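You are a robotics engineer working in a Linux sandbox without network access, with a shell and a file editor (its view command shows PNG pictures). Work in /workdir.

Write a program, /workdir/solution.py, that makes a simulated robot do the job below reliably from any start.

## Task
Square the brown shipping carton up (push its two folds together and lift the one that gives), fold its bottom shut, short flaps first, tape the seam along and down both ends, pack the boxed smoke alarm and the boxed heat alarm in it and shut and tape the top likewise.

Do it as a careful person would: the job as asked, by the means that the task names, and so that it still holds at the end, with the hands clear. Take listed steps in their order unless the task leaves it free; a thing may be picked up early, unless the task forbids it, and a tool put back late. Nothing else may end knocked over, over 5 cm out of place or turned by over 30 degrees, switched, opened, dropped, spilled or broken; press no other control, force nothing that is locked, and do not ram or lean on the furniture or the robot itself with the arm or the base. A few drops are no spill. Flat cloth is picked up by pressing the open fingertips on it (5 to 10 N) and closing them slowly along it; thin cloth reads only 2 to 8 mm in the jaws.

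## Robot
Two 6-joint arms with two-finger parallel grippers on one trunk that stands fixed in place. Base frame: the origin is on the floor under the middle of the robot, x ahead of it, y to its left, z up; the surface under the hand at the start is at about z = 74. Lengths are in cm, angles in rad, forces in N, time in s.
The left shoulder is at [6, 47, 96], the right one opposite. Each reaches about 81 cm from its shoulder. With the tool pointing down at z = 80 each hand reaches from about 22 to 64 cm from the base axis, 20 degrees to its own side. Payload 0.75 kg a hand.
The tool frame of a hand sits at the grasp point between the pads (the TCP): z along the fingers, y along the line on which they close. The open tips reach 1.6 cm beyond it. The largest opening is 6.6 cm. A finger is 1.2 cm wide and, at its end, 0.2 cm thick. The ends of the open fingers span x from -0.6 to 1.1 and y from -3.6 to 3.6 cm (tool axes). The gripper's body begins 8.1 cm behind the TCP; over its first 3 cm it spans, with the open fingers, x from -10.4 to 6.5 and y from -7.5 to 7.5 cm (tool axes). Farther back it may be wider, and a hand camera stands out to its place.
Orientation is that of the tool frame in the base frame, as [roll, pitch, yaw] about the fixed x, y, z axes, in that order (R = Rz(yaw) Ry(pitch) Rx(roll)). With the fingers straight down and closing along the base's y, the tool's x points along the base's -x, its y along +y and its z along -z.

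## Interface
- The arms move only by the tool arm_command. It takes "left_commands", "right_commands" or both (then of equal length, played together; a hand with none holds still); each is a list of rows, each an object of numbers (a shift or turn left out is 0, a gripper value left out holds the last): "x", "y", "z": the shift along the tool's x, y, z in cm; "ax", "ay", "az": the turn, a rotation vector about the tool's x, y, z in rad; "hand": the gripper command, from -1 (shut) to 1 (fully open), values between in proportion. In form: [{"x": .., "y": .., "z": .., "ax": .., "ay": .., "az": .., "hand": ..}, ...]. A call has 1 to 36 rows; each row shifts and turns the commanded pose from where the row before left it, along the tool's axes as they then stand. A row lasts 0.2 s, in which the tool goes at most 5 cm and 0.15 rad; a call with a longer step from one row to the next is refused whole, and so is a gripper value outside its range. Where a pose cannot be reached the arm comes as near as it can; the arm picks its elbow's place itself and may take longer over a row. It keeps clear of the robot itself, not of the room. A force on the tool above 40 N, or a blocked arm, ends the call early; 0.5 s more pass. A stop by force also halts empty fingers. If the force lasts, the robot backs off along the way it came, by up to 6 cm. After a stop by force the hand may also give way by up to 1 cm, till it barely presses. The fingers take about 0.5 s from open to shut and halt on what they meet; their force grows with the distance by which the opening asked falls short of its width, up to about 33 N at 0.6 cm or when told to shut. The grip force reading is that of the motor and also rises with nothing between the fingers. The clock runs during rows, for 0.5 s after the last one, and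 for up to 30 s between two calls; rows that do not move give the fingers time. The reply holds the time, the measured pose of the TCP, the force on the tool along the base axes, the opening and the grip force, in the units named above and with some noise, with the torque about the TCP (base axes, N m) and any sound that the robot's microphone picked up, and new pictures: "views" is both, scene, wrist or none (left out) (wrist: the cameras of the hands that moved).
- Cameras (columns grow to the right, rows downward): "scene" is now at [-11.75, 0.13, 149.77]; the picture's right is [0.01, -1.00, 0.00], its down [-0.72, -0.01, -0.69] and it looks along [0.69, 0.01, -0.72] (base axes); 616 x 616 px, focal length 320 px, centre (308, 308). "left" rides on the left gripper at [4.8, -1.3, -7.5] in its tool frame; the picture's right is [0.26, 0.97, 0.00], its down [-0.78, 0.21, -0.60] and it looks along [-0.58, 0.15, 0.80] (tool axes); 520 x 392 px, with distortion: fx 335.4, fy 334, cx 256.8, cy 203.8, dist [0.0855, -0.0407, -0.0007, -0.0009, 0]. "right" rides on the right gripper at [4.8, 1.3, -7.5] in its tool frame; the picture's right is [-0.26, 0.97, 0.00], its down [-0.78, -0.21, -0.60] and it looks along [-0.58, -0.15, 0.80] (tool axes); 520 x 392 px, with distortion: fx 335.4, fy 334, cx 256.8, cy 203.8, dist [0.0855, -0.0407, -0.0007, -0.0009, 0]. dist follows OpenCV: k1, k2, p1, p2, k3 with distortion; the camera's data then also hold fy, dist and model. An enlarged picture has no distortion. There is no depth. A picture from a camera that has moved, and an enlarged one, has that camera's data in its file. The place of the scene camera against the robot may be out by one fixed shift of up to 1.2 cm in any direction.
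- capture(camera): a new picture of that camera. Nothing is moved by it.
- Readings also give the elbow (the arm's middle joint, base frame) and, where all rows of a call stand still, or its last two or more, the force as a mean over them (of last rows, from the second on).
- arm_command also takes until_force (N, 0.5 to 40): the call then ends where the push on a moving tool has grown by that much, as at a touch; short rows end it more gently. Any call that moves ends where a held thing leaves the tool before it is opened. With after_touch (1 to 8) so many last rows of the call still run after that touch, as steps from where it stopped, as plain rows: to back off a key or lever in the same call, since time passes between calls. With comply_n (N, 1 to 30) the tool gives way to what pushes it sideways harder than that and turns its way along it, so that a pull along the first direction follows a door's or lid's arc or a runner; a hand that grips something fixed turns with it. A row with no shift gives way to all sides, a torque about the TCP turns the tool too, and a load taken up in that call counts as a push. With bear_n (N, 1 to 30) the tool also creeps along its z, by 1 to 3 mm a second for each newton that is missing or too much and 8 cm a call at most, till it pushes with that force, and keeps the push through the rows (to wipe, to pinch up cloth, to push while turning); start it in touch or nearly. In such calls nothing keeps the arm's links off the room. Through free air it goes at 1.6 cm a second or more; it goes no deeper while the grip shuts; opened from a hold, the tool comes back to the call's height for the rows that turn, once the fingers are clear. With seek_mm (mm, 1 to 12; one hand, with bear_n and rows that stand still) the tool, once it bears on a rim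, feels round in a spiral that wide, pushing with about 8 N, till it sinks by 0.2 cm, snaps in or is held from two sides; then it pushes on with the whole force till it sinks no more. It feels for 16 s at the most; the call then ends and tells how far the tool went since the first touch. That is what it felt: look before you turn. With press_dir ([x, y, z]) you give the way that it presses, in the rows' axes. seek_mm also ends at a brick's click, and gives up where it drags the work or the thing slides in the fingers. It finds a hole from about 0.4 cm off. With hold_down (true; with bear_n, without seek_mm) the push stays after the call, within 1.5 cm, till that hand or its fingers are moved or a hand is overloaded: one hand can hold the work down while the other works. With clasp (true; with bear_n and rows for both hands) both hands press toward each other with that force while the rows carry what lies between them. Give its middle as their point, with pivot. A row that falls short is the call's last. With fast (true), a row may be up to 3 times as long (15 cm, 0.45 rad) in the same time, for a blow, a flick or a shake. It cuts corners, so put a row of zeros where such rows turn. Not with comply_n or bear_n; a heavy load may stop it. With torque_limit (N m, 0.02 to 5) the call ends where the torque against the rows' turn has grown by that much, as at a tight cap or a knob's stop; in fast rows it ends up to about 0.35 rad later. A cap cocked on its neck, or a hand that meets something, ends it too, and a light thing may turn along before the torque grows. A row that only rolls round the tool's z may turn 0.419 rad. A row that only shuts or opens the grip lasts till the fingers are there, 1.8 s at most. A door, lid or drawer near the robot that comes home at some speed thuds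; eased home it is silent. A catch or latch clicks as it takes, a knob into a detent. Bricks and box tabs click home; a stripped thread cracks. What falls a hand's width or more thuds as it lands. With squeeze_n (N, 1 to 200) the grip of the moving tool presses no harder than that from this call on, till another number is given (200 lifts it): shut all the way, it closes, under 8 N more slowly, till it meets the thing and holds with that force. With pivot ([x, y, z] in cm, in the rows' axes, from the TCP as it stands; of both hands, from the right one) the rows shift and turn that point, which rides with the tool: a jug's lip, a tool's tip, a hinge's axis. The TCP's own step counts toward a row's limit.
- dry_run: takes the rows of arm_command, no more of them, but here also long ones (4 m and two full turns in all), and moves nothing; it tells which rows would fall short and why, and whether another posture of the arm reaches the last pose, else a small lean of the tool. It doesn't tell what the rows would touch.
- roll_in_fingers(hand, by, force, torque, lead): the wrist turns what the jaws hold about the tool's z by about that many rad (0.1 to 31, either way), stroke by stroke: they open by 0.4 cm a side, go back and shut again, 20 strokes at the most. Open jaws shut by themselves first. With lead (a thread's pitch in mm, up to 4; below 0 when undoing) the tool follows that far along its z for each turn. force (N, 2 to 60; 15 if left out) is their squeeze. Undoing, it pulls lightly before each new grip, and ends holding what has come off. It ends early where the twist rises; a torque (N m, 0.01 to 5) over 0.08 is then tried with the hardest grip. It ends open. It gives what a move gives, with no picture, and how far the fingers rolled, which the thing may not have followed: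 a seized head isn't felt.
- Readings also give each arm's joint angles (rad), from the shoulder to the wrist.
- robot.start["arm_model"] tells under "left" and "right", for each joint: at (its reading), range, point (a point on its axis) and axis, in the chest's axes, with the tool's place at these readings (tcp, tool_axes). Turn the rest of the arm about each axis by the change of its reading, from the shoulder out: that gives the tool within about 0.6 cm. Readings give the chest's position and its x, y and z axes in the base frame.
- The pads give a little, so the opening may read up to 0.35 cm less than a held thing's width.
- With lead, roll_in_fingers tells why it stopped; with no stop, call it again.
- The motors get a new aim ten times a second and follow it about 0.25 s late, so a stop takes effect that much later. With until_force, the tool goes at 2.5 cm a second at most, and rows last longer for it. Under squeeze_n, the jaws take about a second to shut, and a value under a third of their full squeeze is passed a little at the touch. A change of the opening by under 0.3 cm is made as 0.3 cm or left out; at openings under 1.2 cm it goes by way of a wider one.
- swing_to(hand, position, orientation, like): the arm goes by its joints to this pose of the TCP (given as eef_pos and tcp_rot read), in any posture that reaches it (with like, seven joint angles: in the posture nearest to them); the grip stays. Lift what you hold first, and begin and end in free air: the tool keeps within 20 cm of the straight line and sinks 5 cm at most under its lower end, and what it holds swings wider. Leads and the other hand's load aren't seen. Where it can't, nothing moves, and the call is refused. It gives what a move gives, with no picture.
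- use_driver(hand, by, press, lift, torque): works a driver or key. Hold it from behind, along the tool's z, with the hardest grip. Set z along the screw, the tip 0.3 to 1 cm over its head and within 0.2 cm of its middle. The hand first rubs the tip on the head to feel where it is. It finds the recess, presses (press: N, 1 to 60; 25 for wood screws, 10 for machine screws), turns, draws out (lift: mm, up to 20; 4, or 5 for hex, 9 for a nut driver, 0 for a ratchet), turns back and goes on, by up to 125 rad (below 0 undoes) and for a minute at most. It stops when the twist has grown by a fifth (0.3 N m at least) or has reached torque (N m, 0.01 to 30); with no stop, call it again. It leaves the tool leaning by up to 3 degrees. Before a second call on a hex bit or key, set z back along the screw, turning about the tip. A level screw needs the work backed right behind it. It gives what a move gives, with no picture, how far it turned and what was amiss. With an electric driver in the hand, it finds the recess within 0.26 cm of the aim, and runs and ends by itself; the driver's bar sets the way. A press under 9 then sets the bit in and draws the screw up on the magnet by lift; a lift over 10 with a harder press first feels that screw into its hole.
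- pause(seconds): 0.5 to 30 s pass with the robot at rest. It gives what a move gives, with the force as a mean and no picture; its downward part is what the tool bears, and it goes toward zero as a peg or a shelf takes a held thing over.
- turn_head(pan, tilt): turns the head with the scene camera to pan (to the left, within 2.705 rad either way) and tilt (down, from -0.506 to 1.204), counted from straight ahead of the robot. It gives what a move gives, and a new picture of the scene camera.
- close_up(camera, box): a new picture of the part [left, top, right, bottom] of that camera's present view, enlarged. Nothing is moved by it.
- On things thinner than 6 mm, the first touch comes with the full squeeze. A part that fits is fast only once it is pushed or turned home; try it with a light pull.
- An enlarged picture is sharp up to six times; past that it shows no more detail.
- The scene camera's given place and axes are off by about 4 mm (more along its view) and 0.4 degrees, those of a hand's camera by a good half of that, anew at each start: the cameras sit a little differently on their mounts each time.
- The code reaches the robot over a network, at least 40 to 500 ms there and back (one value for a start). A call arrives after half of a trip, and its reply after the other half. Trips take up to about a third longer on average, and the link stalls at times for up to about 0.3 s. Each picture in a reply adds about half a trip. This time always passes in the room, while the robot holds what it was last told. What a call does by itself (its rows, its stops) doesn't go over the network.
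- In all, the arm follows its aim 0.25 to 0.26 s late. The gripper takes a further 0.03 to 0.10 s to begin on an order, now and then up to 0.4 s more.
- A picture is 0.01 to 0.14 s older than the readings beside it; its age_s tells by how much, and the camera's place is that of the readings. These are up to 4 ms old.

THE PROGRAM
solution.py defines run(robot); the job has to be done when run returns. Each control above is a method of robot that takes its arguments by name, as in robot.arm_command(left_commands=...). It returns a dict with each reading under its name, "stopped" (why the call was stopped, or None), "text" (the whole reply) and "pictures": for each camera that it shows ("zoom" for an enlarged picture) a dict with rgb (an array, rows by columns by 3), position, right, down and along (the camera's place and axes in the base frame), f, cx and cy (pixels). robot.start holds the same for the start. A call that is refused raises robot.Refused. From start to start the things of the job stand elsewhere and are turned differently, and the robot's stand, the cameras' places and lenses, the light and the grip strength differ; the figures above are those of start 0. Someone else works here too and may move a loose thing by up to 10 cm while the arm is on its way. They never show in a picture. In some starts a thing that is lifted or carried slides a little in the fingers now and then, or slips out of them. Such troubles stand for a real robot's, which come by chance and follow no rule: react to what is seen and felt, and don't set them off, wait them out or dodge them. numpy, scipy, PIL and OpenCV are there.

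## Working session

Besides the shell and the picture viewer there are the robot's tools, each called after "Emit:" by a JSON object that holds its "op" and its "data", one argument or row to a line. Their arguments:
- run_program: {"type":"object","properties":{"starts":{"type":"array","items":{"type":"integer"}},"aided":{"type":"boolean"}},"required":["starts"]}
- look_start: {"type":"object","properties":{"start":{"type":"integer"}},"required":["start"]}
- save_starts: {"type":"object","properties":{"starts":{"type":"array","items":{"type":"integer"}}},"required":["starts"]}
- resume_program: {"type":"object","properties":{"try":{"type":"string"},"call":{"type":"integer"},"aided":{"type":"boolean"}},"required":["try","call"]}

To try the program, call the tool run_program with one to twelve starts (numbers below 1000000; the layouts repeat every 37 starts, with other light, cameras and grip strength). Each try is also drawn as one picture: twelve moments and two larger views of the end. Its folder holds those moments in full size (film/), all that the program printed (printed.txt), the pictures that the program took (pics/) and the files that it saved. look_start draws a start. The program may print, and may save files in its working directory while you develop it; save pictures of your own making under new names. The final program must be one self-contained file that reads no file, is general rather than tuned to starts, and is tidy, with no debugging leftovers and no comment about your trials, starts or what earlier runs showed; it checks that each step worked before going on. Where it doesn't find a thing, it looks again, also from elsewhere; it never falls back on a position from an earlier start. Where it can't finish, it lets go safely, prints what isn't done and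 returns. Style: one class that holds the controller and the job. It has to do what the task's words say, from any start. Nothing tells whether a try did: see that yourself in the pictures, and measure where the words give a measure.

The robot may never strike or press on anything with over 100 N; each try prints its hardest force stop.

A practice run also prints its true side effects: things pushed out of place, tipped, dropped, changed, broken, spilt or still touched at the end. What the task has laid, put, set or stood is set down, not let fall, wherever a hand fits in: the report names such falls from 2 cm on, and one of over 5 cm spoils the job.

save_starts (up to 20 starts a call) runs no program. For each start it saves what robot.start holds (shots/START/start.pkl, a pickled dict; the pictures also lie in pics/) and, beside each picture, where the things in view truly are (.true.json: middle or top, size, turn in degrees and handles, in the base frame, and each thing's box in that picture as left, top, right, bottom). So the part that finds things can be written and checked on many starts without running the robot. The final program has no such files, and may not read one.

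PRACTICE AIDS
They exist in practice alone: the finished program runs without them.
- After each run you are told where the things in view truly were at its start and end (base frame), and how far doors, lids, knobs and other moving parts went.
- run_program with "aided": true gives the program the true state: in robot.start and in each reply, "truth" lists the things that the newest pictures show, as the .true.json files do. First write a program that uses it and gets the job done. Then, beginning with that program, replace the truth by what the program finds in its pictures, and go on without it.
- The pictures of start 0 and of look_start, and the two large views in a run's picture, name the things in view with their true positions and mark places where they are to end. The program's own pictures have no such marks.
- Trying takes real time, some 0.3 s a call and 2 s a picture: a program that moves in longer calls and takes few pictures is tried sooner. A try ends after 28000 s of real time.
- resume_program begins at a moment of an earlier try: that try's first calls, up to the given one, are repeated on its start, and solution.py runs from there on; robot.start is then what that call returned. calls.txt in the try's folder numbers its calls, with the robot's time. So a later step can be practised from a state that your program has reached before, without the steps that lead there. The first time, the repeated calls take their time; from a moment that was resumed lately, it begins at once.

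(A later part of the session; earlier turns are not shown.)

```bash
cd /workdir && cat src/c_motion.py src/d_see.py; cat x11.py; cat lat.py
```

```text
class CartonPacker:
    """The controller of both arms, and the job."""

    def __init__(self, robot):
        self.robot = robot
        self.reply = robot.start
        self.aim, self.commanded, self.loaded, self.heading, self.trim = {}, {}, {}, {}, {}
        self.jaw = {hand: None for hand in SIDE}
        self.correction = np.zeros(6)  # of the scene camera: a shift and a turn
        self.offset = {hand: np.zeros(6) for hand in SIDE}  # of the joints, from what they read
        self.table_tint = np.zeros(3)
        self.overview = None
        self.gripping, self.put_back = None, None  # the hand that has a box or the gun, and how to be rid of it
        self.seen = {}  # the shape and place of each thing when it was last found
        self.carton = None
        self.unpacked = list(BOXES)
        self.astray = set()  # the things that were reached for and not set down
        self.bands = dict.fromkeys(BOXES, BAND)  # none shows at the top of a box that stands on a side
        self.gun_home, self.gun_grasp = None, GUN_GRASP
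        self.rises = cycle((0.78, 0.68, 0.86, 0.6))  # heights at which to try the right fold
        self.heard = []
        self.taped = set()  # the ends that have had a whole strip
        for hand in SIDE:
            self.restart_from(hand, self.reading(hand))

    # ------------------------------------------------------------------------ motion

    def reading(self, hand):
        rot = Rotation.from_euler("xyz", self.reply[hand + "_tcp_rot"]).as_matrix()
        return Aim(np.array(self.reply[hand + "_eef_pos"], float), rot)

    def measured(self, hand):
        return offset_pose(hand, self.reading(hand), self.offset[hand])

    def tool_point(self, hand, tip):
        pose = self.measured(hand)
        return pose.pos + pose.rot @ tip

    def miss(self, hand):
        """How far the hand reads off its aim."""
        return self.measured(hand).pos - self.aim[hand].pos

    def opening(self, hand):
        return self.reply[hand + "_gripper_width"]

    def restart_from(self, hand, pose):
        self.commanded[hand], self.aim[hand] = pose, offset_pose(hand, pose, self.offset[hand])
        self.loaded[hand] = inverse(hand, pose.pos, pose.rot) + self.offset[hand]
        self.heading[hand], self.trim[hand] = np.zeros(6), np.zeros(6)

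    def command_for(self, hand, aim):
        """The pose to command so that the soft, sticky joints come to rest at the aim."""
        q = inverse(hand, aim.pos, aim.rot)
        pos, rot, jacobian = forward(hand, q)
        if np.linalg.norm(pos - aim.pos) > 1.5:
            raise Trouble(f"the {hand} hand cannot reach {aim.pos.round()}")
        lever = jacobian.T @ np.r_[UP, np.cross(-0.1 * rot[:, 2], UP)]
        loaded = q + (jacobian.T @ aim.wrench + SAG * lever) / STIFFNESS
        self.heading[hand] = np.clip(self.heading[hand] + (loaded - self.loaded[hand]) / 0.002, -1, 1)
        self.loaded[hand] = loaded
        friction = FRICTION + SHOULDER_FRICTION * abs(lever[1]) * np.eye(6)[1]
        q = loaded + friction * self.heading[hand] + self.trim[hand] - self.offset[hand]
        low = JOINT_LOW + vec(0, 0, 0.22, 0, -0.1, 0)
        return Aim(*forward(hand, np.clip(q, low + 0.01, JOINT_HIGH - 0.01))[:2], aim.jaw)

    def play(self, steps):
        """Runs one row per aim; `steps` has a list of equal length for each moving hand."""
        hands = list(steps)
        poses, sources = [[self.commanded[hand] for hand in hands]], []
        for index, aims in enumerate(zip(*steps.values())):
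            before, after = poses[-1], [self.command_for(hand, aim) for hand, aim in zip(hands, aims)]
            parts = max(a.steps_to(b, 4.9, 0.145) for a, b in zip(before, after))
            poses += [[a.toward(b, (i + 1) / parts) for a, b in zip(before, after)] for i in range(parts)]
            sources += [index] * parts
        for first in range(0, len(sources), 36):
            chunk = poses[first:first + 37]
            self.reply = self.robot.arm_command(**{
                hand + "_commands": [self.row(hand, a[i], b[i]) for a, b in zip(chunk, chunk[1:])]
                for i, hand in enumerate(hands)})
            self.heard += re.findall("rip|snap", "".join(re.findall("heard:.*", self.reply["text"])))
            if self.reply["stopped"] or "out of reach" in self.reply["text"]:
                row = re.search(r"row (\d+)", self.reply["stopped"] or "")
                done = sources[min(first + int(row.group(1)), len(sources) - 1)] if row else 0
                rest = {hand: aims[done:] for hand, aims in steps.items()}
                return self.after_stop(rest)
            self.commanded.update(zip(hands, chunk[-1]))
        self.aim.update({hand: aims[-1] for hand, aims in steps.items()})

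    def after_stop(self, rest):
        """Goes on if the jaws merely lost touch with something that they were pushing."""
        reason, aims = self.reply["stopped"], dict(self.aim)
        for hand in SIDE if reason else rest:
            self.restart_from(hand, self.reading(hand))
            self.jaw[hand] = None
        if not reason or "left the tool" not in reason:
            raise Trouble(reason or "a pose was out of reach")
        if self.gripping and f"({self.gripping} hand)" in reason:
            self.gripping = None
            raise Trouble("a thing slipped out of the fingers")
        count = len(next(iter(rest.values())))
        self.play({hand: rest.get(hand, [aims[hand]] * count) for hand in SIDE})

    def row(self, hand, before, after):
        values = np.r_[(after.pos - before.pos) @ before.rot, rotvec(before.rot.T @ after.rot)]
        row = dict(zip(("x", "y", "z", "ax", "ay", "az"), values.tolist()))
        if after.jaw is not None and after.jaw != self.jaw[hand]:
            self.jaw[hand] = after.jaw
            row["hand"] = 2 * after.jaw / OPEN - 1
        return row

    def move(self, speed=3.0, **ways):
        """Takes hands in straight lines, side by side, through an aim or a list of aims each."""
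        ways = {hand: [self.aim[hand]] + (way if isinstance(way, list) else [way]) for hand, way in ways.items()}
        steps = {hand: [] for hand in ways}
        for leg in range(1, min(map(len, ways.values()))):
            count = max(way[leg - 1].steps_to(way[leg], speed, 0.04 + 0.03 * speed) for way in ways.values())
            for hand, way in ways.items():
                steps[hand] += [way[leg - 1].toward(way[leg], (i + 1) / count) for i in range(count)]
        self.play(steps)

    def move_both(self, pairs, speed=3.0):
        self.move(speed, **{hand: [pair[hand] for pair in pairs] for hand in pairs[0]})

    def travel(self, **goals):
        """Takes hands by their joints to far poses, never lower than the line from start to goal."""
        ends = {hand: [inverse(hand, aim.pos, aim.rot) for aim in (self.aim[hand], goal)]
                for hand, goal in goals.items()}
        count = 2 + int(max((np.abs(b - a) * vec(15, 13, 11, 8, 8, 7.5)).max() for a, b in ends.values()))
        outline, shares, steps = hand_outline(OPEN), np.linspace(0, 1, count + 1), {}
        for hand, (start, end) in ends.items():
            poses = [forward(hand, start + share * (end - start))[:2] for share in shares]
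            lows = np.array([pos[2] + (outline @ rot[2]).min() for pos, rot in poses])
            lifts = np.maximum(lows[0] + shares * (lows[-1] - lows[0]) - lows, 0)
            steps[hand] = [self.aim[hand].toward(goals[hand], share)._replace(pos=pos + lift * UP, rot=rot)
                           for share, (pos, rot), lift in zip(shares, poses, lifts)][1:]
        self.play(steps)

    def settle(self, *hands, limit=1.7):
        """Trims the commands until hands in free air read what they are aimed at."""
        self.check_arrival(*hands, limit=limit)
        for _ in range(3):
            off = [hand for hand in hands if np.linalg.norm(self.miss(hand)) > 0.15]
            if not off:
                return
            for hand in off:
                aim, pose = self.aim[hand], self.measured(hand)
                error = inverse(hand, aim.pos, aim.rot) - inverse(hand, pose.pos, pose.rot)
                self.trim[hand] = np.clip(self.trim[hand] + 0.8 * error, -0.04, 0.04)
                self.heading[hand] = np.where(np.abs(error) > 0.0015, np.sign(error), self.heading[hand])
            self.play({hand: [self.aim[hand]] for hand in off})

    def check_arrival(self, *hands, limit=1.7):
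        for hand in hands:
            self.note("q arrival", np.linalg.norm(self.miss(hand)), self.miss(hand))
            if np.linalg.norm(self.miss(hand)) > limit:
                raise Trouble(f"the {hand} hand ran into something")

    def felt(self, hand):
        """The force on the hand beyond the one it is aimed to exert, judged by how its joints are bent."""
        aim, pose = self.aim[hand], self.measured(hand)
        q = inverse(hand, pose.pos, pose.rot)
        bent = q - inverse(hand, aim.pos, aim.rot)
        return np.linalg.lstsq(forward(hand, q)[2][:3].T / STIFFNESS[:, None], bent, rcond=None)[0]

    def touch_down(self, *hands):
        """Lowers hands until both their motors and their lag tell of a touch, and aims them at where they rest."""
        def rests(hand):
            force = self.reply[hand + "_force"][2]
            lags = self.felt(hand)[2] > 5 or self.miss(hand)[2] > 0.45
            return force > friction.setdefault(hand, force) + 2.5 and lags

        free, friction = hands, {}
        for _ in range(18):
            self.move(0.11, **{hand: self.aim[hand].shifted(-0.2 * UP) for hand in free})
            self.note("q down", *[np.r_[self.tool_point(hand, TIP)[2], self.miss(hand)[2], self.felt(hand)[2], self.reply[hand + "_force"][2]] for hand in hands])
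            free = [hand for hand in free if not rests(hand)]
            if not free:
                self.aim.update({hand: self.aim[hand].shifted(self.miss(hand)[2] * UP) for hand in hands})
                return
        raise Trouble("a hand found nothing to rest on")

    def grip(self, hand, width, put_back):
        self.play({hand: [self.aim[hand]._replace(jaw=0)] * 3})
        if abs(self.opening(hand) - width) > 0.6:
            raise Trouble(f"the {hand} hand missed what it was to take")
        self.gripping, self.put_back = hand, put_back

    def release(self, hand, jaw=OPEN):
        self.gripping = None
        self.play({hand: [self.aim[hand]._replace(jaw=jaw)] * 3})

    def lift(self, height, *hands):
        """Takes the push off and then raises hands straight up from where they are."""
        relaxed = {hand: self.aim[hand].slack()._replace(pos=self.measured(hand).pos) for hand in hands}
        self.move(2.0, **{hand: [aim, aim.shifted(height * UP)] for hand, aim in relaxed.items()})

    def drag(self, name, start, goal, contacts, hover):
        """Slides a thing under open fingertips; `contacts` has each hand's point and axes in the thing's frame."""
        def pressing(place, heights, press=0.0):
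            aims = {}
            for (hand, (spot, rot)), height in zip(contacts.items(), np.broadcast_to(heights, len(contacts))):
                pull = 0.4 * unit(goal.at(*spot) - start.at(*spot) + 0.01)
                aims[hand] = Aim.touching(place.at(*spot) + height * UP, place.rot @ rot, LOWER_CORNER, OPEN,
                                          press * (pull - UP))
            return aims

        self.travel(**pressing(start, 14))
        self.move(**pressing(start, hover))
        self.settle(*contacts)
        self.confirm(name)
        self.move(0.5, **pressing(start, 0.6))
        self.touch_down(*contacts)
        levels = [min(self.aim[hand].pos[2] - aim.pos[2], 0.1) for hand, aim in pressing(start, 0).items()]
        self.move_both([pressing(start.toward(goal, share), levels, 9) for share in np.linspace(0, 1, 5)], 1.2)
        self.lift(16, *contacts)
        self.go_home(*contacts)

    def clasp(self, name, clasping, way, squeeze):
        """Carries a thing between both hands; `clasping` gives their aims for a stage of the way, a gap and a push."""
        def raised(stage, gap, height):
            return {hand: aim.shifted(height * UP) for hand, aim in clasping(stage, gap).items()}

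        first, last = way[0], way[-1]
        self.travel(**raised(first, 5, 16))
        self.move(**raised(first, 4.5, 10))
        self.confirm(name)
        self.move(2.0, **clasping(first, 3))
        self.settle(*SIDE)
        self.confirm(name)
        self.move_both([clasping(first)] + [clasping(stage, 0, squeeze) for stage in way], 1.2)
        self.note("clasped")
        self.move_both([clasping(last), clasping(last, 3)], 1.0)
        self.move(**raised(last, 6, 16))
        self.go_home(*SIDE)

    def swing(self, hand, pose):
        """Takes a hand in free air to a pose by the robot's own means, after which its command is known exactly."""
        joints = np.insert(inverse(hand, pose.pos, pose.rot) * JOINT_SIGN[hand], 2, 0)
        self.reply = self.robot.swing_to(hand=hand, position=pose.pos.tolist(), like=joints.tolist(),
                                         orientation=Rotation.from_matrix(pose.rot).as_euler("xyz").tolist())
        self.restart_from(hand, pose)

    def go_home(self, *hands):
        for hand in hands:
            self.trim[hand] = np.zeros(6)
        self.travel(**{hand: HOME[hand] for hand in hands})

    def rise(self, hand, pose, level):
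        """Takes a hand up from a pose to that level, or as far as its arm reaches."""
        way = [pose.shifted(height * UP) for height in np.arange(0, max(level - pose.pos[2], 5), 2)]
        with suppress(Trouble):
            self.move(2.5, **{hand: way[:1] + list(takewhile(lambda aim: joint_margin(hand, [aim]) > -0.05, way))})

    def retreat(self, hand):
        """Lets go of whatever a hand touches and takes it out of the way."""
        self.trim[hand] = np.zeros(6)
        eased = self.measured(hand).shifted(0.3 * UP)
        opened = eased._replace(jaw=min(self.opening(hand) + 2.5, OPEN))
        backed = opened.shifted(-3 * opened.rot[:, 2])
        for aims in ([eased, eased, opened, opened], [backed]):
            with suppress(Trouble):
                self.move(2.0, **{hand: aims})
        self.rise(hand, backed, 110)
        try:
            self.go_home(hand)
        except Trouble:
            self.swing(hand, HOME[hand])

    def clear_hands(self):
        """Puts back what is held and takes both hands out of the way."""
        holder = self.gripping
        if holder and self.opening(holder) > 1:
            self.rise(holder, self.measured(holder), 118)
            self.retreat(OTHER[holder])
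            with suppress(Trouble):
                self.put_back()
        self.gripping = None
        for hand in SIDE:
            if np.linalg.norm(self.measured(hand).pos - HOME[hand].pos) > 3:
                self.retreat(hand)

    def persist(self, action, *args, tries=4):
        """Does something that begins by looking, and begins it again if it goes wrong."""
        for _ in range(tries - 1):
            try:
                return action(*args)
            except Trouble as trouble:
                self.note("retry", action.__name__, trouble, loud=True)
                self.clear_hands()
        return action(*args)

    # ------------------------------------------------------------------------ looking

    def look(self, centre=None, size=0):
        """The scene, or so many centimetres all round a point of it."""
        if centre is None or self.overview is None:
            picture = self.robot.capture(camera="scene")["pictures"]["scene"]
            self.overview = View(picture, self.correction, self.table_tint)
        if centre is None:
            return self.overview
        limit = vec(*self.overview.tint.shape[1::-1])
        half = min(size * self.overview.scale(centre), limit.min() / 2)
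        middle = np.clip(self.overview.pixels(centre), half, limit - half)
        box = np.r_[middle - half, middle + half].astype(int).tolist()
        return View(self.robot.close_up(camera="scene", box=box)["pictures"]["zoom"], self.correction, self.table_tint)

    def look_at(self, shape, place, *form):
        points = np.vstack(sum(shape(UP, *form).values(), []))
        low, high = points.min(axis=0), points.max(axis=0)
        return self.look(place.at(*(low + high) / 2), np.linalg.norm(high - low) / 2 + 7)

    def look_from(self, hand):
        """What the camera of a hand at rest shows."""
        picture = self.robot.close_up(camera=hand, box=HAND_VIEW)["pictures"]["zoom"]
        read, pose = self.reading(hand), self.measured(hand)
        rot = pose.rot @ read.rot.T
        placed = {axis: rot @ picture[axis] for axis in ("right", "down", "along")}
        placed["position"] = pose.pos + rot @ (picture["position"] - read.pos)
        return View({**picture, **placed}, np.zeros(6), self.table_tint)

    def face(self, pan=0.0, tilt=1.1):
        self.reply = self.robot.turn_head(pan=pan, tilt=tilt)
        self.overview = View(self.reply["pictures"]["scene"], self.correction, self.table_tint)

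    def edge_on(self, hand, point, lean, forward_lean):
        """Shut fingertips at that point, turned so that the scene camera sees their sharp outline."""
        along = leaning(hand, lean, 0, forward_lean)[:, 2]
        closing = unit(np.cross(along, point - self.overview.position))
        return Aim.touching(point, np.column_stack([np.cross(closing, along), closing, along]), TIP, 0)

    def sight_fingertips(self):
        """Shows the fingertips to the scene camera in many postures; gives the clear sightings."""
        sightings = []
        for x, spread, z, *leans in POSTURES:
            middle = vec(x, -8, z)
            self.travel(**{hand: self.edge_on(hand, middle + vec(0, side * spread, 0), *leans)
                           for hand, side in SIDE.items()})
            view = self.look(middle, spread + 8)
            for hand in SIDE:
                pixel, match = view.fingertips(self.reading(hand))
                self.note("tip", hand, self.tool_point(hand, TIP), (pixel - view.pixels(self.tool_point(hand, TIP))) / view.scale(middle), match)
                if match > 0.75:
                    sightings.append((hand, self.reading(hand), view, pixel))
        self.go_home(*SIDE)
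        return sightings

    def calibrate(self):
        """Learns the table's colour, how the camera sits and how far the joints stand from what they read."""
        self.face()
        tint = self.overview.sample(self.overview.tint, cuboid(range(28, 54), range(-70, 10), [TABLE]))
        tint = tint[tint[:, 2] > 0.6 * np.percentile(tint[:, 2], 60)]
        self.table_tint = np.median(tint[tint[:, 1] < np.percentile(tint[:, 1], 20) + 0.03], axis=0)

        def misses(values):
            self.correction = values[:6] * CAMERA_PLAY
            self.offset = dict(zip(SIDE, values[6:].reshape(2, 6) * JOINT_PLAY))
            for hand, reading, view, pixel in sightings:
                view.correct(self.correction)
                pose = offset_pose(hand, reading, self.offset[hand])
                tip = pose.pos + pose.rot @ SEEN_TIP
                yield (view.pixels(tip) - pixel) / view.scale(tip)

        def errors(values):
            spreads = np.ravel(list(misses(values))) / 0.12
            return np.r_[spreads / (1 + spreads ** 2 / 4) ** 0.25, values]

        sightings = []
        for _ in range(3):
            self.offset = {hand: np.zeros(6) for hand in SIDE}
            sightings += self.sight_fingertips()
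            for limit in (1.0, 0.5, 0.5):
                values = least_squares(errors, np.zeros(18)).x
                sightings = [seen for seen, miss in zip(sightings, list(misses(values))) if np.hypot(*miss) < limit]
            self.note("calibrated", len(sightings), self.correction * np.repeat([1, 57.3], 3), *[57.3 * o for o in self.offset.values()], np.std(list(misses(values))))
            if all(sum(seen[0] == hand for seen in sightings) >= 7 for hand in SIDE):
                self.overview = None
                return
        raise Trouble("the fingertips were not seen clearly")

    def find(self, name, shape, spots, yaws, forms=((),), guess=None):
        """Looks for a thing where it is expected, then all over, then with the head turned; gives place and form."""
        for gaze in ((), (), (0.35, 0.95), (-0.45, 0.95)):
            if gaze:
                self.face(*gaze)
            guess = guess or self.look().search(shape, spots, yaws, forms)
            *found, share = self.look_at(shape, *guess).fit(shape, *guess) if guess else [0]
            if gaze:
                self.face()
            self.note("seen", name, *found[:1], share, *found[1:])
            if share > 0.3 and found[0].distance(guess[0]) < 5:
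                self.seen[name] = (lambda eye: shape(eye, *found[1:])), found[0]
                return found
            guess = None
        raise Trouble(f"the {name} was not found")

    def confirm(self, name):
        """Checks that a thing is where it was found, as far as the hands next to it let that be seen."""
        shape, place = self.seen[name]
        view = self.look_at(shape, place)
        best = view.fit(shape, place)[0]
        (area, share), (best_area, _) = view.cover(shape, place), view.cover(shape, best)
        self.note("still", place, best, area, best_area, share)
        leeway = 1.2 if name == "carton" else 0.5
        if share < 0.05 or best_area > min(1.1 * area + 1.5, area + 18) and best.distance(place) > leeway:
            raise Trouble(f"the {name} has been moved")

    def find_box(self, name):
        return self.find(name, box_shape(BOXES[name], self.bands[name]), BOX_SPOTS, range(0, 180, 30))[0]

    def find_fallen(self, name):
        """The place of a box or the gun if it looks more as if it had fallen over than as it should."""
        def best(shape):
            guess = self.look().search(shape, spots, range(0, 360, 30), [()])
            return self.look_at(shape, *guess).fit(shape, *guess) if guess else (None, 0)

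        if name not in self.astray:
            return None
        if name in BOXES:
            fallen, usual, spots = fallen_box_shape(BOXES[name]), box_shape(BOXES[name], self.bands[name]), BOX_SPOTS
        else:
            fallen, usual, spots = flipped_gun_shape, gun_shape, GUN_SPOTS
        place, share = best(fallen)
        self.note("fallen", name, place, share, best(usual)[1], loud=True)
        if share < max(best(usual)[1], 0.2):
            return None
        self.seen[name] = fallen, place
        return place

    def find_gun(self):
        return self.find("tape gun", gun_shape, GUN_SPOTS, range(-180, 180, 20))[0]

    def find_tube(self, guess=None):
        """The place of the lying carton, and the angle of its short walls."""
        spots = cuboid(range(24, 60, 4), range(-44, 24, 4), [TABLE])
        tube, angle = self.find("carton", tube_shape, spots, range(-45, 46, 15), [[2], [25], [55], [88]], guess)
        return tube, np.clip(angle, 0, 135)

    def find_carton(self, end, is_open=False):
        """Notes where the carton stands with that end up; gives how far its upper long flaps are bent in."""
        spots = cuboid(range(22, 60, 3), range(-36, 20, 3), [HINGES[end]])
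        shape, bend = partial(carton_shape, hinges=HINGES[end]), 0 if is_open else 62
        place = self.carton.level(HINGES[end])
        yaws = place.yaw + np.arange(-45, 46, 15)
        self.carton, bend = self.find("carton", shape, spots, yaws, [[bend]], (place, bend))
        return bend
def true_roller(job):
    job.look(job.carton.origin, 32)
    t = job.robot.T.get('red tape gun')
    if not t or 'handles' not in t: return 'no gun'
    K = true_carton(job.robot.T, job.carton); K = Place(vec(*K.origin[:2], job.carton.origin[2]), K.yaw)
    c, h = K.local(np.array(t['centre'])), K.local(np.array(t['handles'][0]))
    d = (h - c)[1:]; tilt = np.degrees(np.arctan2(d[0], d[1])) - np.degrees(np.arctan2(1.69, 9.38))
    r = c + rx(-tilt) @ vec(0, 5.15, -14.3)
    return 'TRUE %.2f %.2f tilt %.0f X %.2f c %.2f' % (r[1], r[2], tilt, c[0] + (c[0] - h[0]) * 1.52, c[0])


def logged_roll(job, *legs, **kw):
    try: return CartonPacker.roll(job, *legs, **kw)
    finally:
        l = legs[-1]
        if l[2] in (65, 35, 50) or l[1] in (TAIL, -1.5) or l[3:] in (((1, -8),), ((-5, 0),)): log('   ', true_roller(job))
Dev.roll = logged_roll
import sys,glob,re
for f in sorted(glob.glob('runs/%s*/log.txt'%sys.argv[1])):
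    L=open(f).read().split('\n'); s=''
    for i,l in enumerate(L):
        m=re.search(r'gun held \[(.*?)\] \[(.*?)\]',l)
        if m: g=m[1].split(); s='%s g %s %s %s |'%(f.split('/')[1][4:],g[0],g[2],m[2].split()[1])
        m=re.match(r'\d+ roll \[(.*?)\] \[(.*?)\](.*)',l)
        t=re.search(r'TRUE (\S+) (\S+) tilt (\S+) X (\S+)',L[i+1]) if m else None
        snd=''.join({'rip':'r','snap':'S'}.get(x.strip(),'') for x in m[3].split(',')) if m else ''
        if t and m[1].split()[2] in ('-5.','35.','50.','65.'): s+=' %+.1f'%float(t[4])+(':%s'%t[2] if m[1].split()[2]=='65.' or float(m[1].split()[1])==-4.7 else '')+snd[:1]*(len(snd)>0)
        elif m and 'S' in snd: s+=' '+snd
        if re.match(r'\d+ (retry|taped)',l): print(s,'|',l[4:50]); s=''
```

```bash
cd /workdir && grep -n -E "calibrated|gun held|retry|taped|seen carton|FAILED|held shut| roll " runs/147_start98/log.txt | cut -c1-170 | head -90; echo; grep -n -E "calibrated|gun held|retry|taped|seen carton|FAILED|held shut" runs/148_start98/log.txt | cut -c1-200 | head -30
```

```text
22:25 calibrated 15 [-0.36 -0.26  0.45  0.16  0.12 -0.06] [-1.57  0.22  0.5   4.26 -0.21  0.  ] [-0.57 -0.18 -0.26  2.1   1.07 -0.  ] 0.10  
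43:46 calibrated 30 [-0.11 -0.34  0.36  0.25  0.09 -0.15] [-1.96  0.21  0.36  5.1  -0.73 -0.  ] [-0.71 -0.21 -0.14  2.11  1.02  0.  ] 0.07  
63:101 seen carton (38.0 -20.3 74.0|-0) 0.96 1.33  ERR -0.35 0.36 0.8 |  wall - B - -0 - 0 T - - - 0
73:119 seen carton (38.3 -12.5 74.0|1) 0.96 1.76  ERR -0.38 0.45 0.5 |  wall - B - 0 - 0 T - - - -
88:140 seen carton (38.8 -11.1 74.0|-0) 0.92 55.82  ERR 0.12 0.47 -1.1 |  [38.4  4.4 81.8] [ 38.7 -12.5  88.8] wall 57 B 0 0 0 0 T 0 -0 0 0
89:143 seen carton (38.2 -11.1 74.0|1) 0.94 13.44  ERR -0.17 0.50 1.2 |  [38.4  0.8 76.6] [ 38.6 -19.5  78.6] wall 14 B 0 -0 0 0 T 0 - 0 0
97:158 seen carton (38.1 -11.2 74.0|0) 0.92 86.61  ERR -0.10 0.40 -0.8 |  [37.9  8.6 82.9] [38.1 -4.1 91.5] wall 87 B 0 -0 - 0 T - -0 - -
99:160 seen carton (38.2 -11.2 74.0|0) 0.92 86.57  ERR -0.05 0.42 -0.6 |  [37.9  8.6 82.9] [38.1 -4.1 91.5] wall 87 B 0 -0 - 0 T - -0 - -
106:173 seen carton (37.9 -4.9 94.8|1) 0.92 0.79  ERR -0.10 0.61 -1.7 | (38.0 -5.5 88.9|2) wall 87 B 0 -0 0 0 T - -0 - -
124:206 seen carton (38.0 -5.4 94.8|1) 0.91 69.47  ERR -0.00 0.28 -0.0 | (38.0 -5.7 88.9|1) wall 90 B 87 88 52 49 T - -0 - -
127:207 seen carton (38.0 -5.4 94.8|1) 0.91 70.90  ERR -0.02 0.27 -0.4 | (38.0 -5.7 88.9|1) wall 90 B 87 88 52 49 T - -0 - -
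130:216 seen carton (37.8 -14.5 94.8|49) 0.84 41.60  ERR -0.19 0.30 0.0 | (38.0 -14.8 88.9|49) wall 90 B 87 87 50 48 T - -0 1 -
132:220 held shut [-0.28  7.22  0.61]  
134:223 seen carton (37.7 -14.4 94.8|48) 0.68 92.02  ERR -0.16 0.55 -0.4 | (37.9 -14.9 88.9|49) wall 90 B 90 90 90 88 T 0 -0 2 -0
138:236 gun held [-5.05 -1.69  2.54] [ 0.   -8.33  0.  ] 0.45  
140:242 roll [-13.4  -4.7  -5. ] [0.22 0.48 0.11] rip 
141:243 roll [-12.9  -1.5  -5. ] [-0.03  0.53  0.01] rip 
142:244 roll [-12.4   0.   -5. ] [-0.15  0.18 -0.13] rip 
143:245 roll [-12.4   0.4  -5. ] [-0.14  0.3  -0.12]  
144:246 roll [-12.4   0.8  -5. ] [0.2  0.57 0.29] rip 
145:247 roll [-12.4   1.2  -5. ] [0.31 1.12 0.39]  
146:248 roll [-12.4   1.6  -5. ] [0.69 3.39 0.68]  
147:249 roll [-9.2  1.6 -5. ] [0.17 0.42 0.04] rip 
148:250 roll [-2.   1.6 -5. ] [-0.19  0.25  0.04] rip, rip 
150:255 roll [10.   1.7 35. ] [-0.1  -0.02 -0.07] rip, rip, rip, rip 
151:256 roll [11.9  1.6 50. ] [-0.08 -0.4  -0.17] rip 
152:257 roll [12.7  1.6 56. ] [ 0.02 -0.31 -0.15]  
153:258 roll [13.2  1.6 56. ] [-0.26  1.05 -1.57]  
155:259 roll [13.5 -1.6 65. ] [ 0.15 -0.68 -0.02] rip 
157:261 roll [12.8 -2.8 65. ] [ 0.23 -0.17  0.33] rip 
159:263 roll [12.6 -3.6 56. ] [ 0.13 -0.24  0.32]  
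161:265 roll [12.6 -3.6 48. ] [ 0.11 -0.21  0.12] snap 
163:267 roll [15.6  6.  30. ] [ 0.04 -0.16  0.02]  
172:286 seen carton (37.6 -14.7 94.8|49) 0.95 89.66  ERR -0.21 0.29 0.4 | (37.9 -15.0 88.9|49) wall 90 B 90 90 90 90 T - - 2 -
173:287 taped 0.55  
176:290 seen carton (37.7 -14.7 94.8|49) 0.95 89.95  ERR -0.20 0.30 0.3 | (37.9 -15.0 88.9|49) wall 90 B 90 90 90 90 T - - 2 -
179:299 seen carton (37.6 -5.0 94.8|1) 0.96 80.21  ERR -0.16 0.46 -0.7 | (37.8 -5.5 88.9|2) wall 90 B 90 90 90 90 T - -0 - -
186:314 seen carton (37.9 -4.9 86.4|3) 0.94 1.34  ERR -0.13 0.47 -0.3 | (38.0 -5.4 80.5|3) wall - B - - - - T 0 -0 1 1
194:330 seen carton (38.2 -4.7 86.4|3) 0.92 -1.55  ERR -0.14 0.54 -0.3 | (38.3 -5.2 80.5|3) wall - B - - - - T 0 -0 -2 -4
207:356 seen carton (38.2 -4.7 86.4|3) 0.82 -1.60  ERR -0.08 0.48 -0.4 | (38.3 -5.1 80.5|3) wall - B - - - - T 0 -0 -2 -4
209:358 seen carton (38.2 -4.7 86.4|3) 0.82 -1.37  ERR -0.08 0.49 -0.3 | (38.3 -5.1 80.5|3) wall - B - - - - T 0 -0 -2 -4
221:388 seen carton (38.2 -4.6 86.4|2) 0.77 -1.34  ERR -0.07 0.49 -0.4 | (38.3 -5.1 80.5|3) wall - B - - - - T 0 -0 -2 -4
224:390 seen carton (38.2 -4.7 86.4|2) 0.77 -1.55  ERR -0.10 0.47 -0.5 | (38.3 -5.1 80.5|3) wall - B - - - - T 0 -0 -2 -4
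242:425 seen carton (38.1 -5.0 86.4|1) 0.91 72.36  ERR -0.19 0.37 -0.9 | (38.3 -5.3 80.5|2) wall - B - - - - T - 87 49 51
245:426 seen carton (38.1 -5.0 86.4|1) 0.92 72.58  ERR -0.19 0.39 -0.9 | (38.3 -5.3 80.5|2) wall - B - - - - T - 87 49 51
248:435 seen carton (37.7 -14.3 86.4|48) 0.84 54.80  ERR -0.37 0.39 0.4 | (38.1 -14.7 80.5|48) wall - B - 90 - 90 T 87 87 48 51
250:439 held shut [0.05 7.33 0.63]  
252:442 seen carton (37.5 -14.0 86.4|48) 0.62 103.85  ERR -0.56 0.63 -0.1 | (38.1 -14.7 80.5|48) wall 90 B 90 - 90 90 T 90 90 88 90
256:454 gun held [-5.66 -1.69  2.44] [ 0.   -8.89  0.  ] 0.43  
258:460 roll [-13.4  -4.7  -5. ] [0.25 0.33 0.21] rip 
259:461 roll [-13.1  -1.5  -5. ] [-0.07  0.44  0.02]  
260:462 roll [-12.6   0.   -5. ] [-0.05  0.21  0.01]  
261:463 roll [-12.6   0.4  -5. ] [-0.03  0.33  0.19]  
262:464 roll [-12.6   0.8  -5. ] [0.3  1.31 0.86]  
263:465 roll [-12.6   1.2  -5. ] [0.76 4.3  1.15]  
264:466 retry tape the tape did not stick to the first end wall  | (38.1 -14.7 80.5|48) wall 90 B 90 - 90 90 T 90 90 89 90 gun x -1.0 tilt 85
272:488 seen carton (37.1 -13.6 86.4|48) 0.84 52.44  ERR -0.46 0.54 -0.0 | (37.5 -14.1 80.5|48) wall - B - 90 - 90 T 87 87 51 52
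274:492 held shut [0.11 7.35 0.63]  
276:495 seen carton (37.0 -13.4 86.4|47) 0.63 88.42  ERR -0.53 0.66 -0.5 | (37.5 -14.1 80.5|48) wall 90 B 90 - 90 90 T 90 90 88 90
280:508 gun held [-5.23 -1.69  2.49] [ 0.   -7.37 -0.  ] 0.42  
282:513 roll [-13.4  -4.7  -5. ] [ 0.18  0.23 -0.01] rip 
283:514 roll [-13.2  -1.5  -5. ] [-0.06  0.54 -0.19]  
284:515 roll [-12.6   0.   -5. ] [-0.04  0.2  -0.12]  
285:516 roll [-12.6   0.4  -5. ] [-0.14  0.25 -0.14]  
286:517 roll [-12.6   0.8  -5. ] [0.28 1.22 0.73]  
287:518 roll [-12.6   1.2  -5. ] [0.55 2.46 0.94]  
288:519 retry tape the tape did not stick to the first end wall  | (37.5 -14.1 80.5|48) wall 90 B 90 - 90 90 T 90 90 89 90 gun x -0.9 tilt 86
295:538 seen carton (36.9 -13.2 86.4|47) 0.86 62.00  ERR -0.20 0.28 0.4 | (37.1 -13.4 80.5|47) wall - B - - - 90 T 87 88 51 52
297:542 held shut [0.06 7.32 0.63]  
299:545 seen carton (36.5 -12.8 86.4|47) 0.63 88.21  ERR -0.51 0.66 -0.2 | (37.0 -13.4 80.5|47) wall 90 B 90 - 90 90 T 90 90 88 90
303:558 gun held [-5.37 -1.69  2.45] [ 0.  -8.1 -0. ] 0.45  
305:563 roll [-13.4  -4.7  -5. ] [0.21 0.12 0.13] rip 
306:564 roll [-13.3  -1.5  -5. ] [ 0.02  0.66 -0.18]  
307:565 roll [-12.6   0.   -5. ] [-0.1   0.23 -0.17]  
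308:566 roll [-12.6   0.4  -5. ] [-0.07  0.32 -0.26]  
309:567 roll [-12.6   0.8  -5. ] [-0.08  0.46 -0.2 ]  
310:568 roll [-12.6   1.2  -5. ] [-0.06  0.48 -0.1 ]  
311:569 roll [-12.6   1.6  -5. ] [0.45 1.32 0.78]  
312:570 roll [-12.6   2.   -5. ] [0.36 1.58 0.62]  
313:571 roll [-12.6   2.4  -5. ] [0.55 4.94 0.89]  
314:572 retry tape the tape did not stick to the first end wall  | (37.1 -13.5 80.5|47) wall 90 B 90 - 90 90 T 90 90 89 90 gun x -0.8 tilt 86
322:592 seen carton (36.3 -12.4 86.4|47) 0.85 56.37  ERR -0.30 0.43 -0.3 | (36.6 -12.8 80.5|47) wall - B - - - - T 87 88 51 52
325:601 seen carton (37.5 -14.3 86.4|49) 0.85 54.36  ERR -0.33 0.39 0.2 | (37.8 -14.6 80.5|49) wall - B - 90 - 90 T 87 88 50 52
327:605 held shut [0.05 7.46 0.65]  
329:608 seen carton (37.2 -14.0 86.4|49) 0.61 90.20  ERR -0.58 0.66 -0.0 | (37.8 -14.6 80.5|49) wall 90 B 90 - 90 90 T 90 90 88 90
333:622 gun held [-5.21 -1.69  2.34] [ 0.   -7.97 -0.  ] 0.43  
335:627 roll [-13.4  -4.7  -5. ] [ 0.08  0.15 -0.07] rip 
336:628 roll [-13.2  -1.5  -5. ] [-0.17  0.71 -0.26]  
337:629 roll [-12.5   0.   -5. ] [-0.22  0.29 -0.36]  
338:630 roll [-12.5   0.4  -5. ] [-0.19  0.4  -0.35]  

22:25 calibrated 15 [-0.34 -0.25  0.5   0.17  0.12 -0.06] [-1.56  0.21  0.49  4.32 -0.23 -0.  ] [-0.56 -0.22 -0.24  2.12  0.87  0.  ] 0.10  
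43:46 calibrated 30 [-0.12 -0.32  0.45  0.25  0.12 -0.17] [-1.91  0.19  0.38  5.28 -0.8  -0.  ] [-0.71 -0.18 -0.2   2.16  0.92 -0.  ] 0.07  
63:99 seen carton (38.0 -20.3 74.0|-0) 0.96 1.57  ERR -0.34 0.42 0.5 |  wall - B - -0 - 0 T - - - 0
72:116 seen carton (38.4 -12.3 74.0|1) 0.96 2.00  ERR -0.36 0.50 -0.2 |  wall - B - 0 - 0 T - - - -
86:135 seen carton (39.0 -11.0 74.0|-0) 0.93 55.26  ERR 0.02 0.50 -1.3 |  [38.7  4.4 81.7] [ 38.9 -12.6  88.7] wall 56 B 0 0 0 0 T 0 -0 0 0
87:138 seen carton (38.5 -10.9 74.0|1) 0.94 13.72  ERR -0.17 0.56 1.0 |  [38.7  0.9 76.6] [ 38.8 -19.4  78.7] wall 14 B 0 0 0 0 T 0 - 0 0
96:154 seen carton (38.9 -10.5 74.0|1) 0.92 86.49  ERR 0.07 0.47 -0.1 |  [38.4  9.2 82.9] [38.7 -3.5 91.5] wall 87 B 0 0 - 0 T - -0 - -
98:156 seen carton (39.0 -10.5 74.0|1) 0.92 86.36  ERR 0.12 0.51 -0.0 |  [38.4  9.2 82.9] [38.7 -3.5 91.5] wall 87 B 0 0 - 0 T - -0 - -
105:170 seen carton (37.6 -5.0 94.8|-0) 0.92 0.32  ERR -0.07 0.63 -1.7 | (37.6 -5.6 88.9|2) wall 87 B 0 0 0 0 T - -0 - -
123:203 seen carton (37.6 -5.4 94.8|-0) 0.92 72.52  ERR -0.02 0.38 -0.5 | (37.7 -5.7 88.9|0) wall 90 B 87 88 51 49 T - -0 - -
126:204 seen carton (37.6 -5.4 94.8|-1) 0.92 72.59  ERR -0.01 0.37 -0.5 | (37.7 -5.7 88.9|0) wall 90 B 87 88 51 49 T - -0 - -
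129:213 seen carton (37.6 -14.3 94.8|50) 0.84 39.31  ERR -0.21 0.39 0.0 | (37.9 -14.7 88.9|49) wall 90 B 87 87 50 48 T - -0 1 -
131:217 held shut [-0.13  7.52  0.7 ]  
133:220 seen carton (37.5 -14.2 94.8|50) 0.68 100.48  ERR -0.33 0.42 0.3 | (37.9 -14.7 88.9|49) wall 90 B 90 90 90 88 T 0 -0 1 1
137:232 gun held [-5.07 -1.69  2.62] [ 0.   -8.42 -0.  ] 0.47  
179:291 seen carton (37.6 -14.2 94.8|50) 0.96 93.78  ERR -0.10 0.34 0.5 | (37.7 -14.5 88.9|49) wall 90 B 90 90 90 90 T - - 1 -
180:292 taped 0.57  
```

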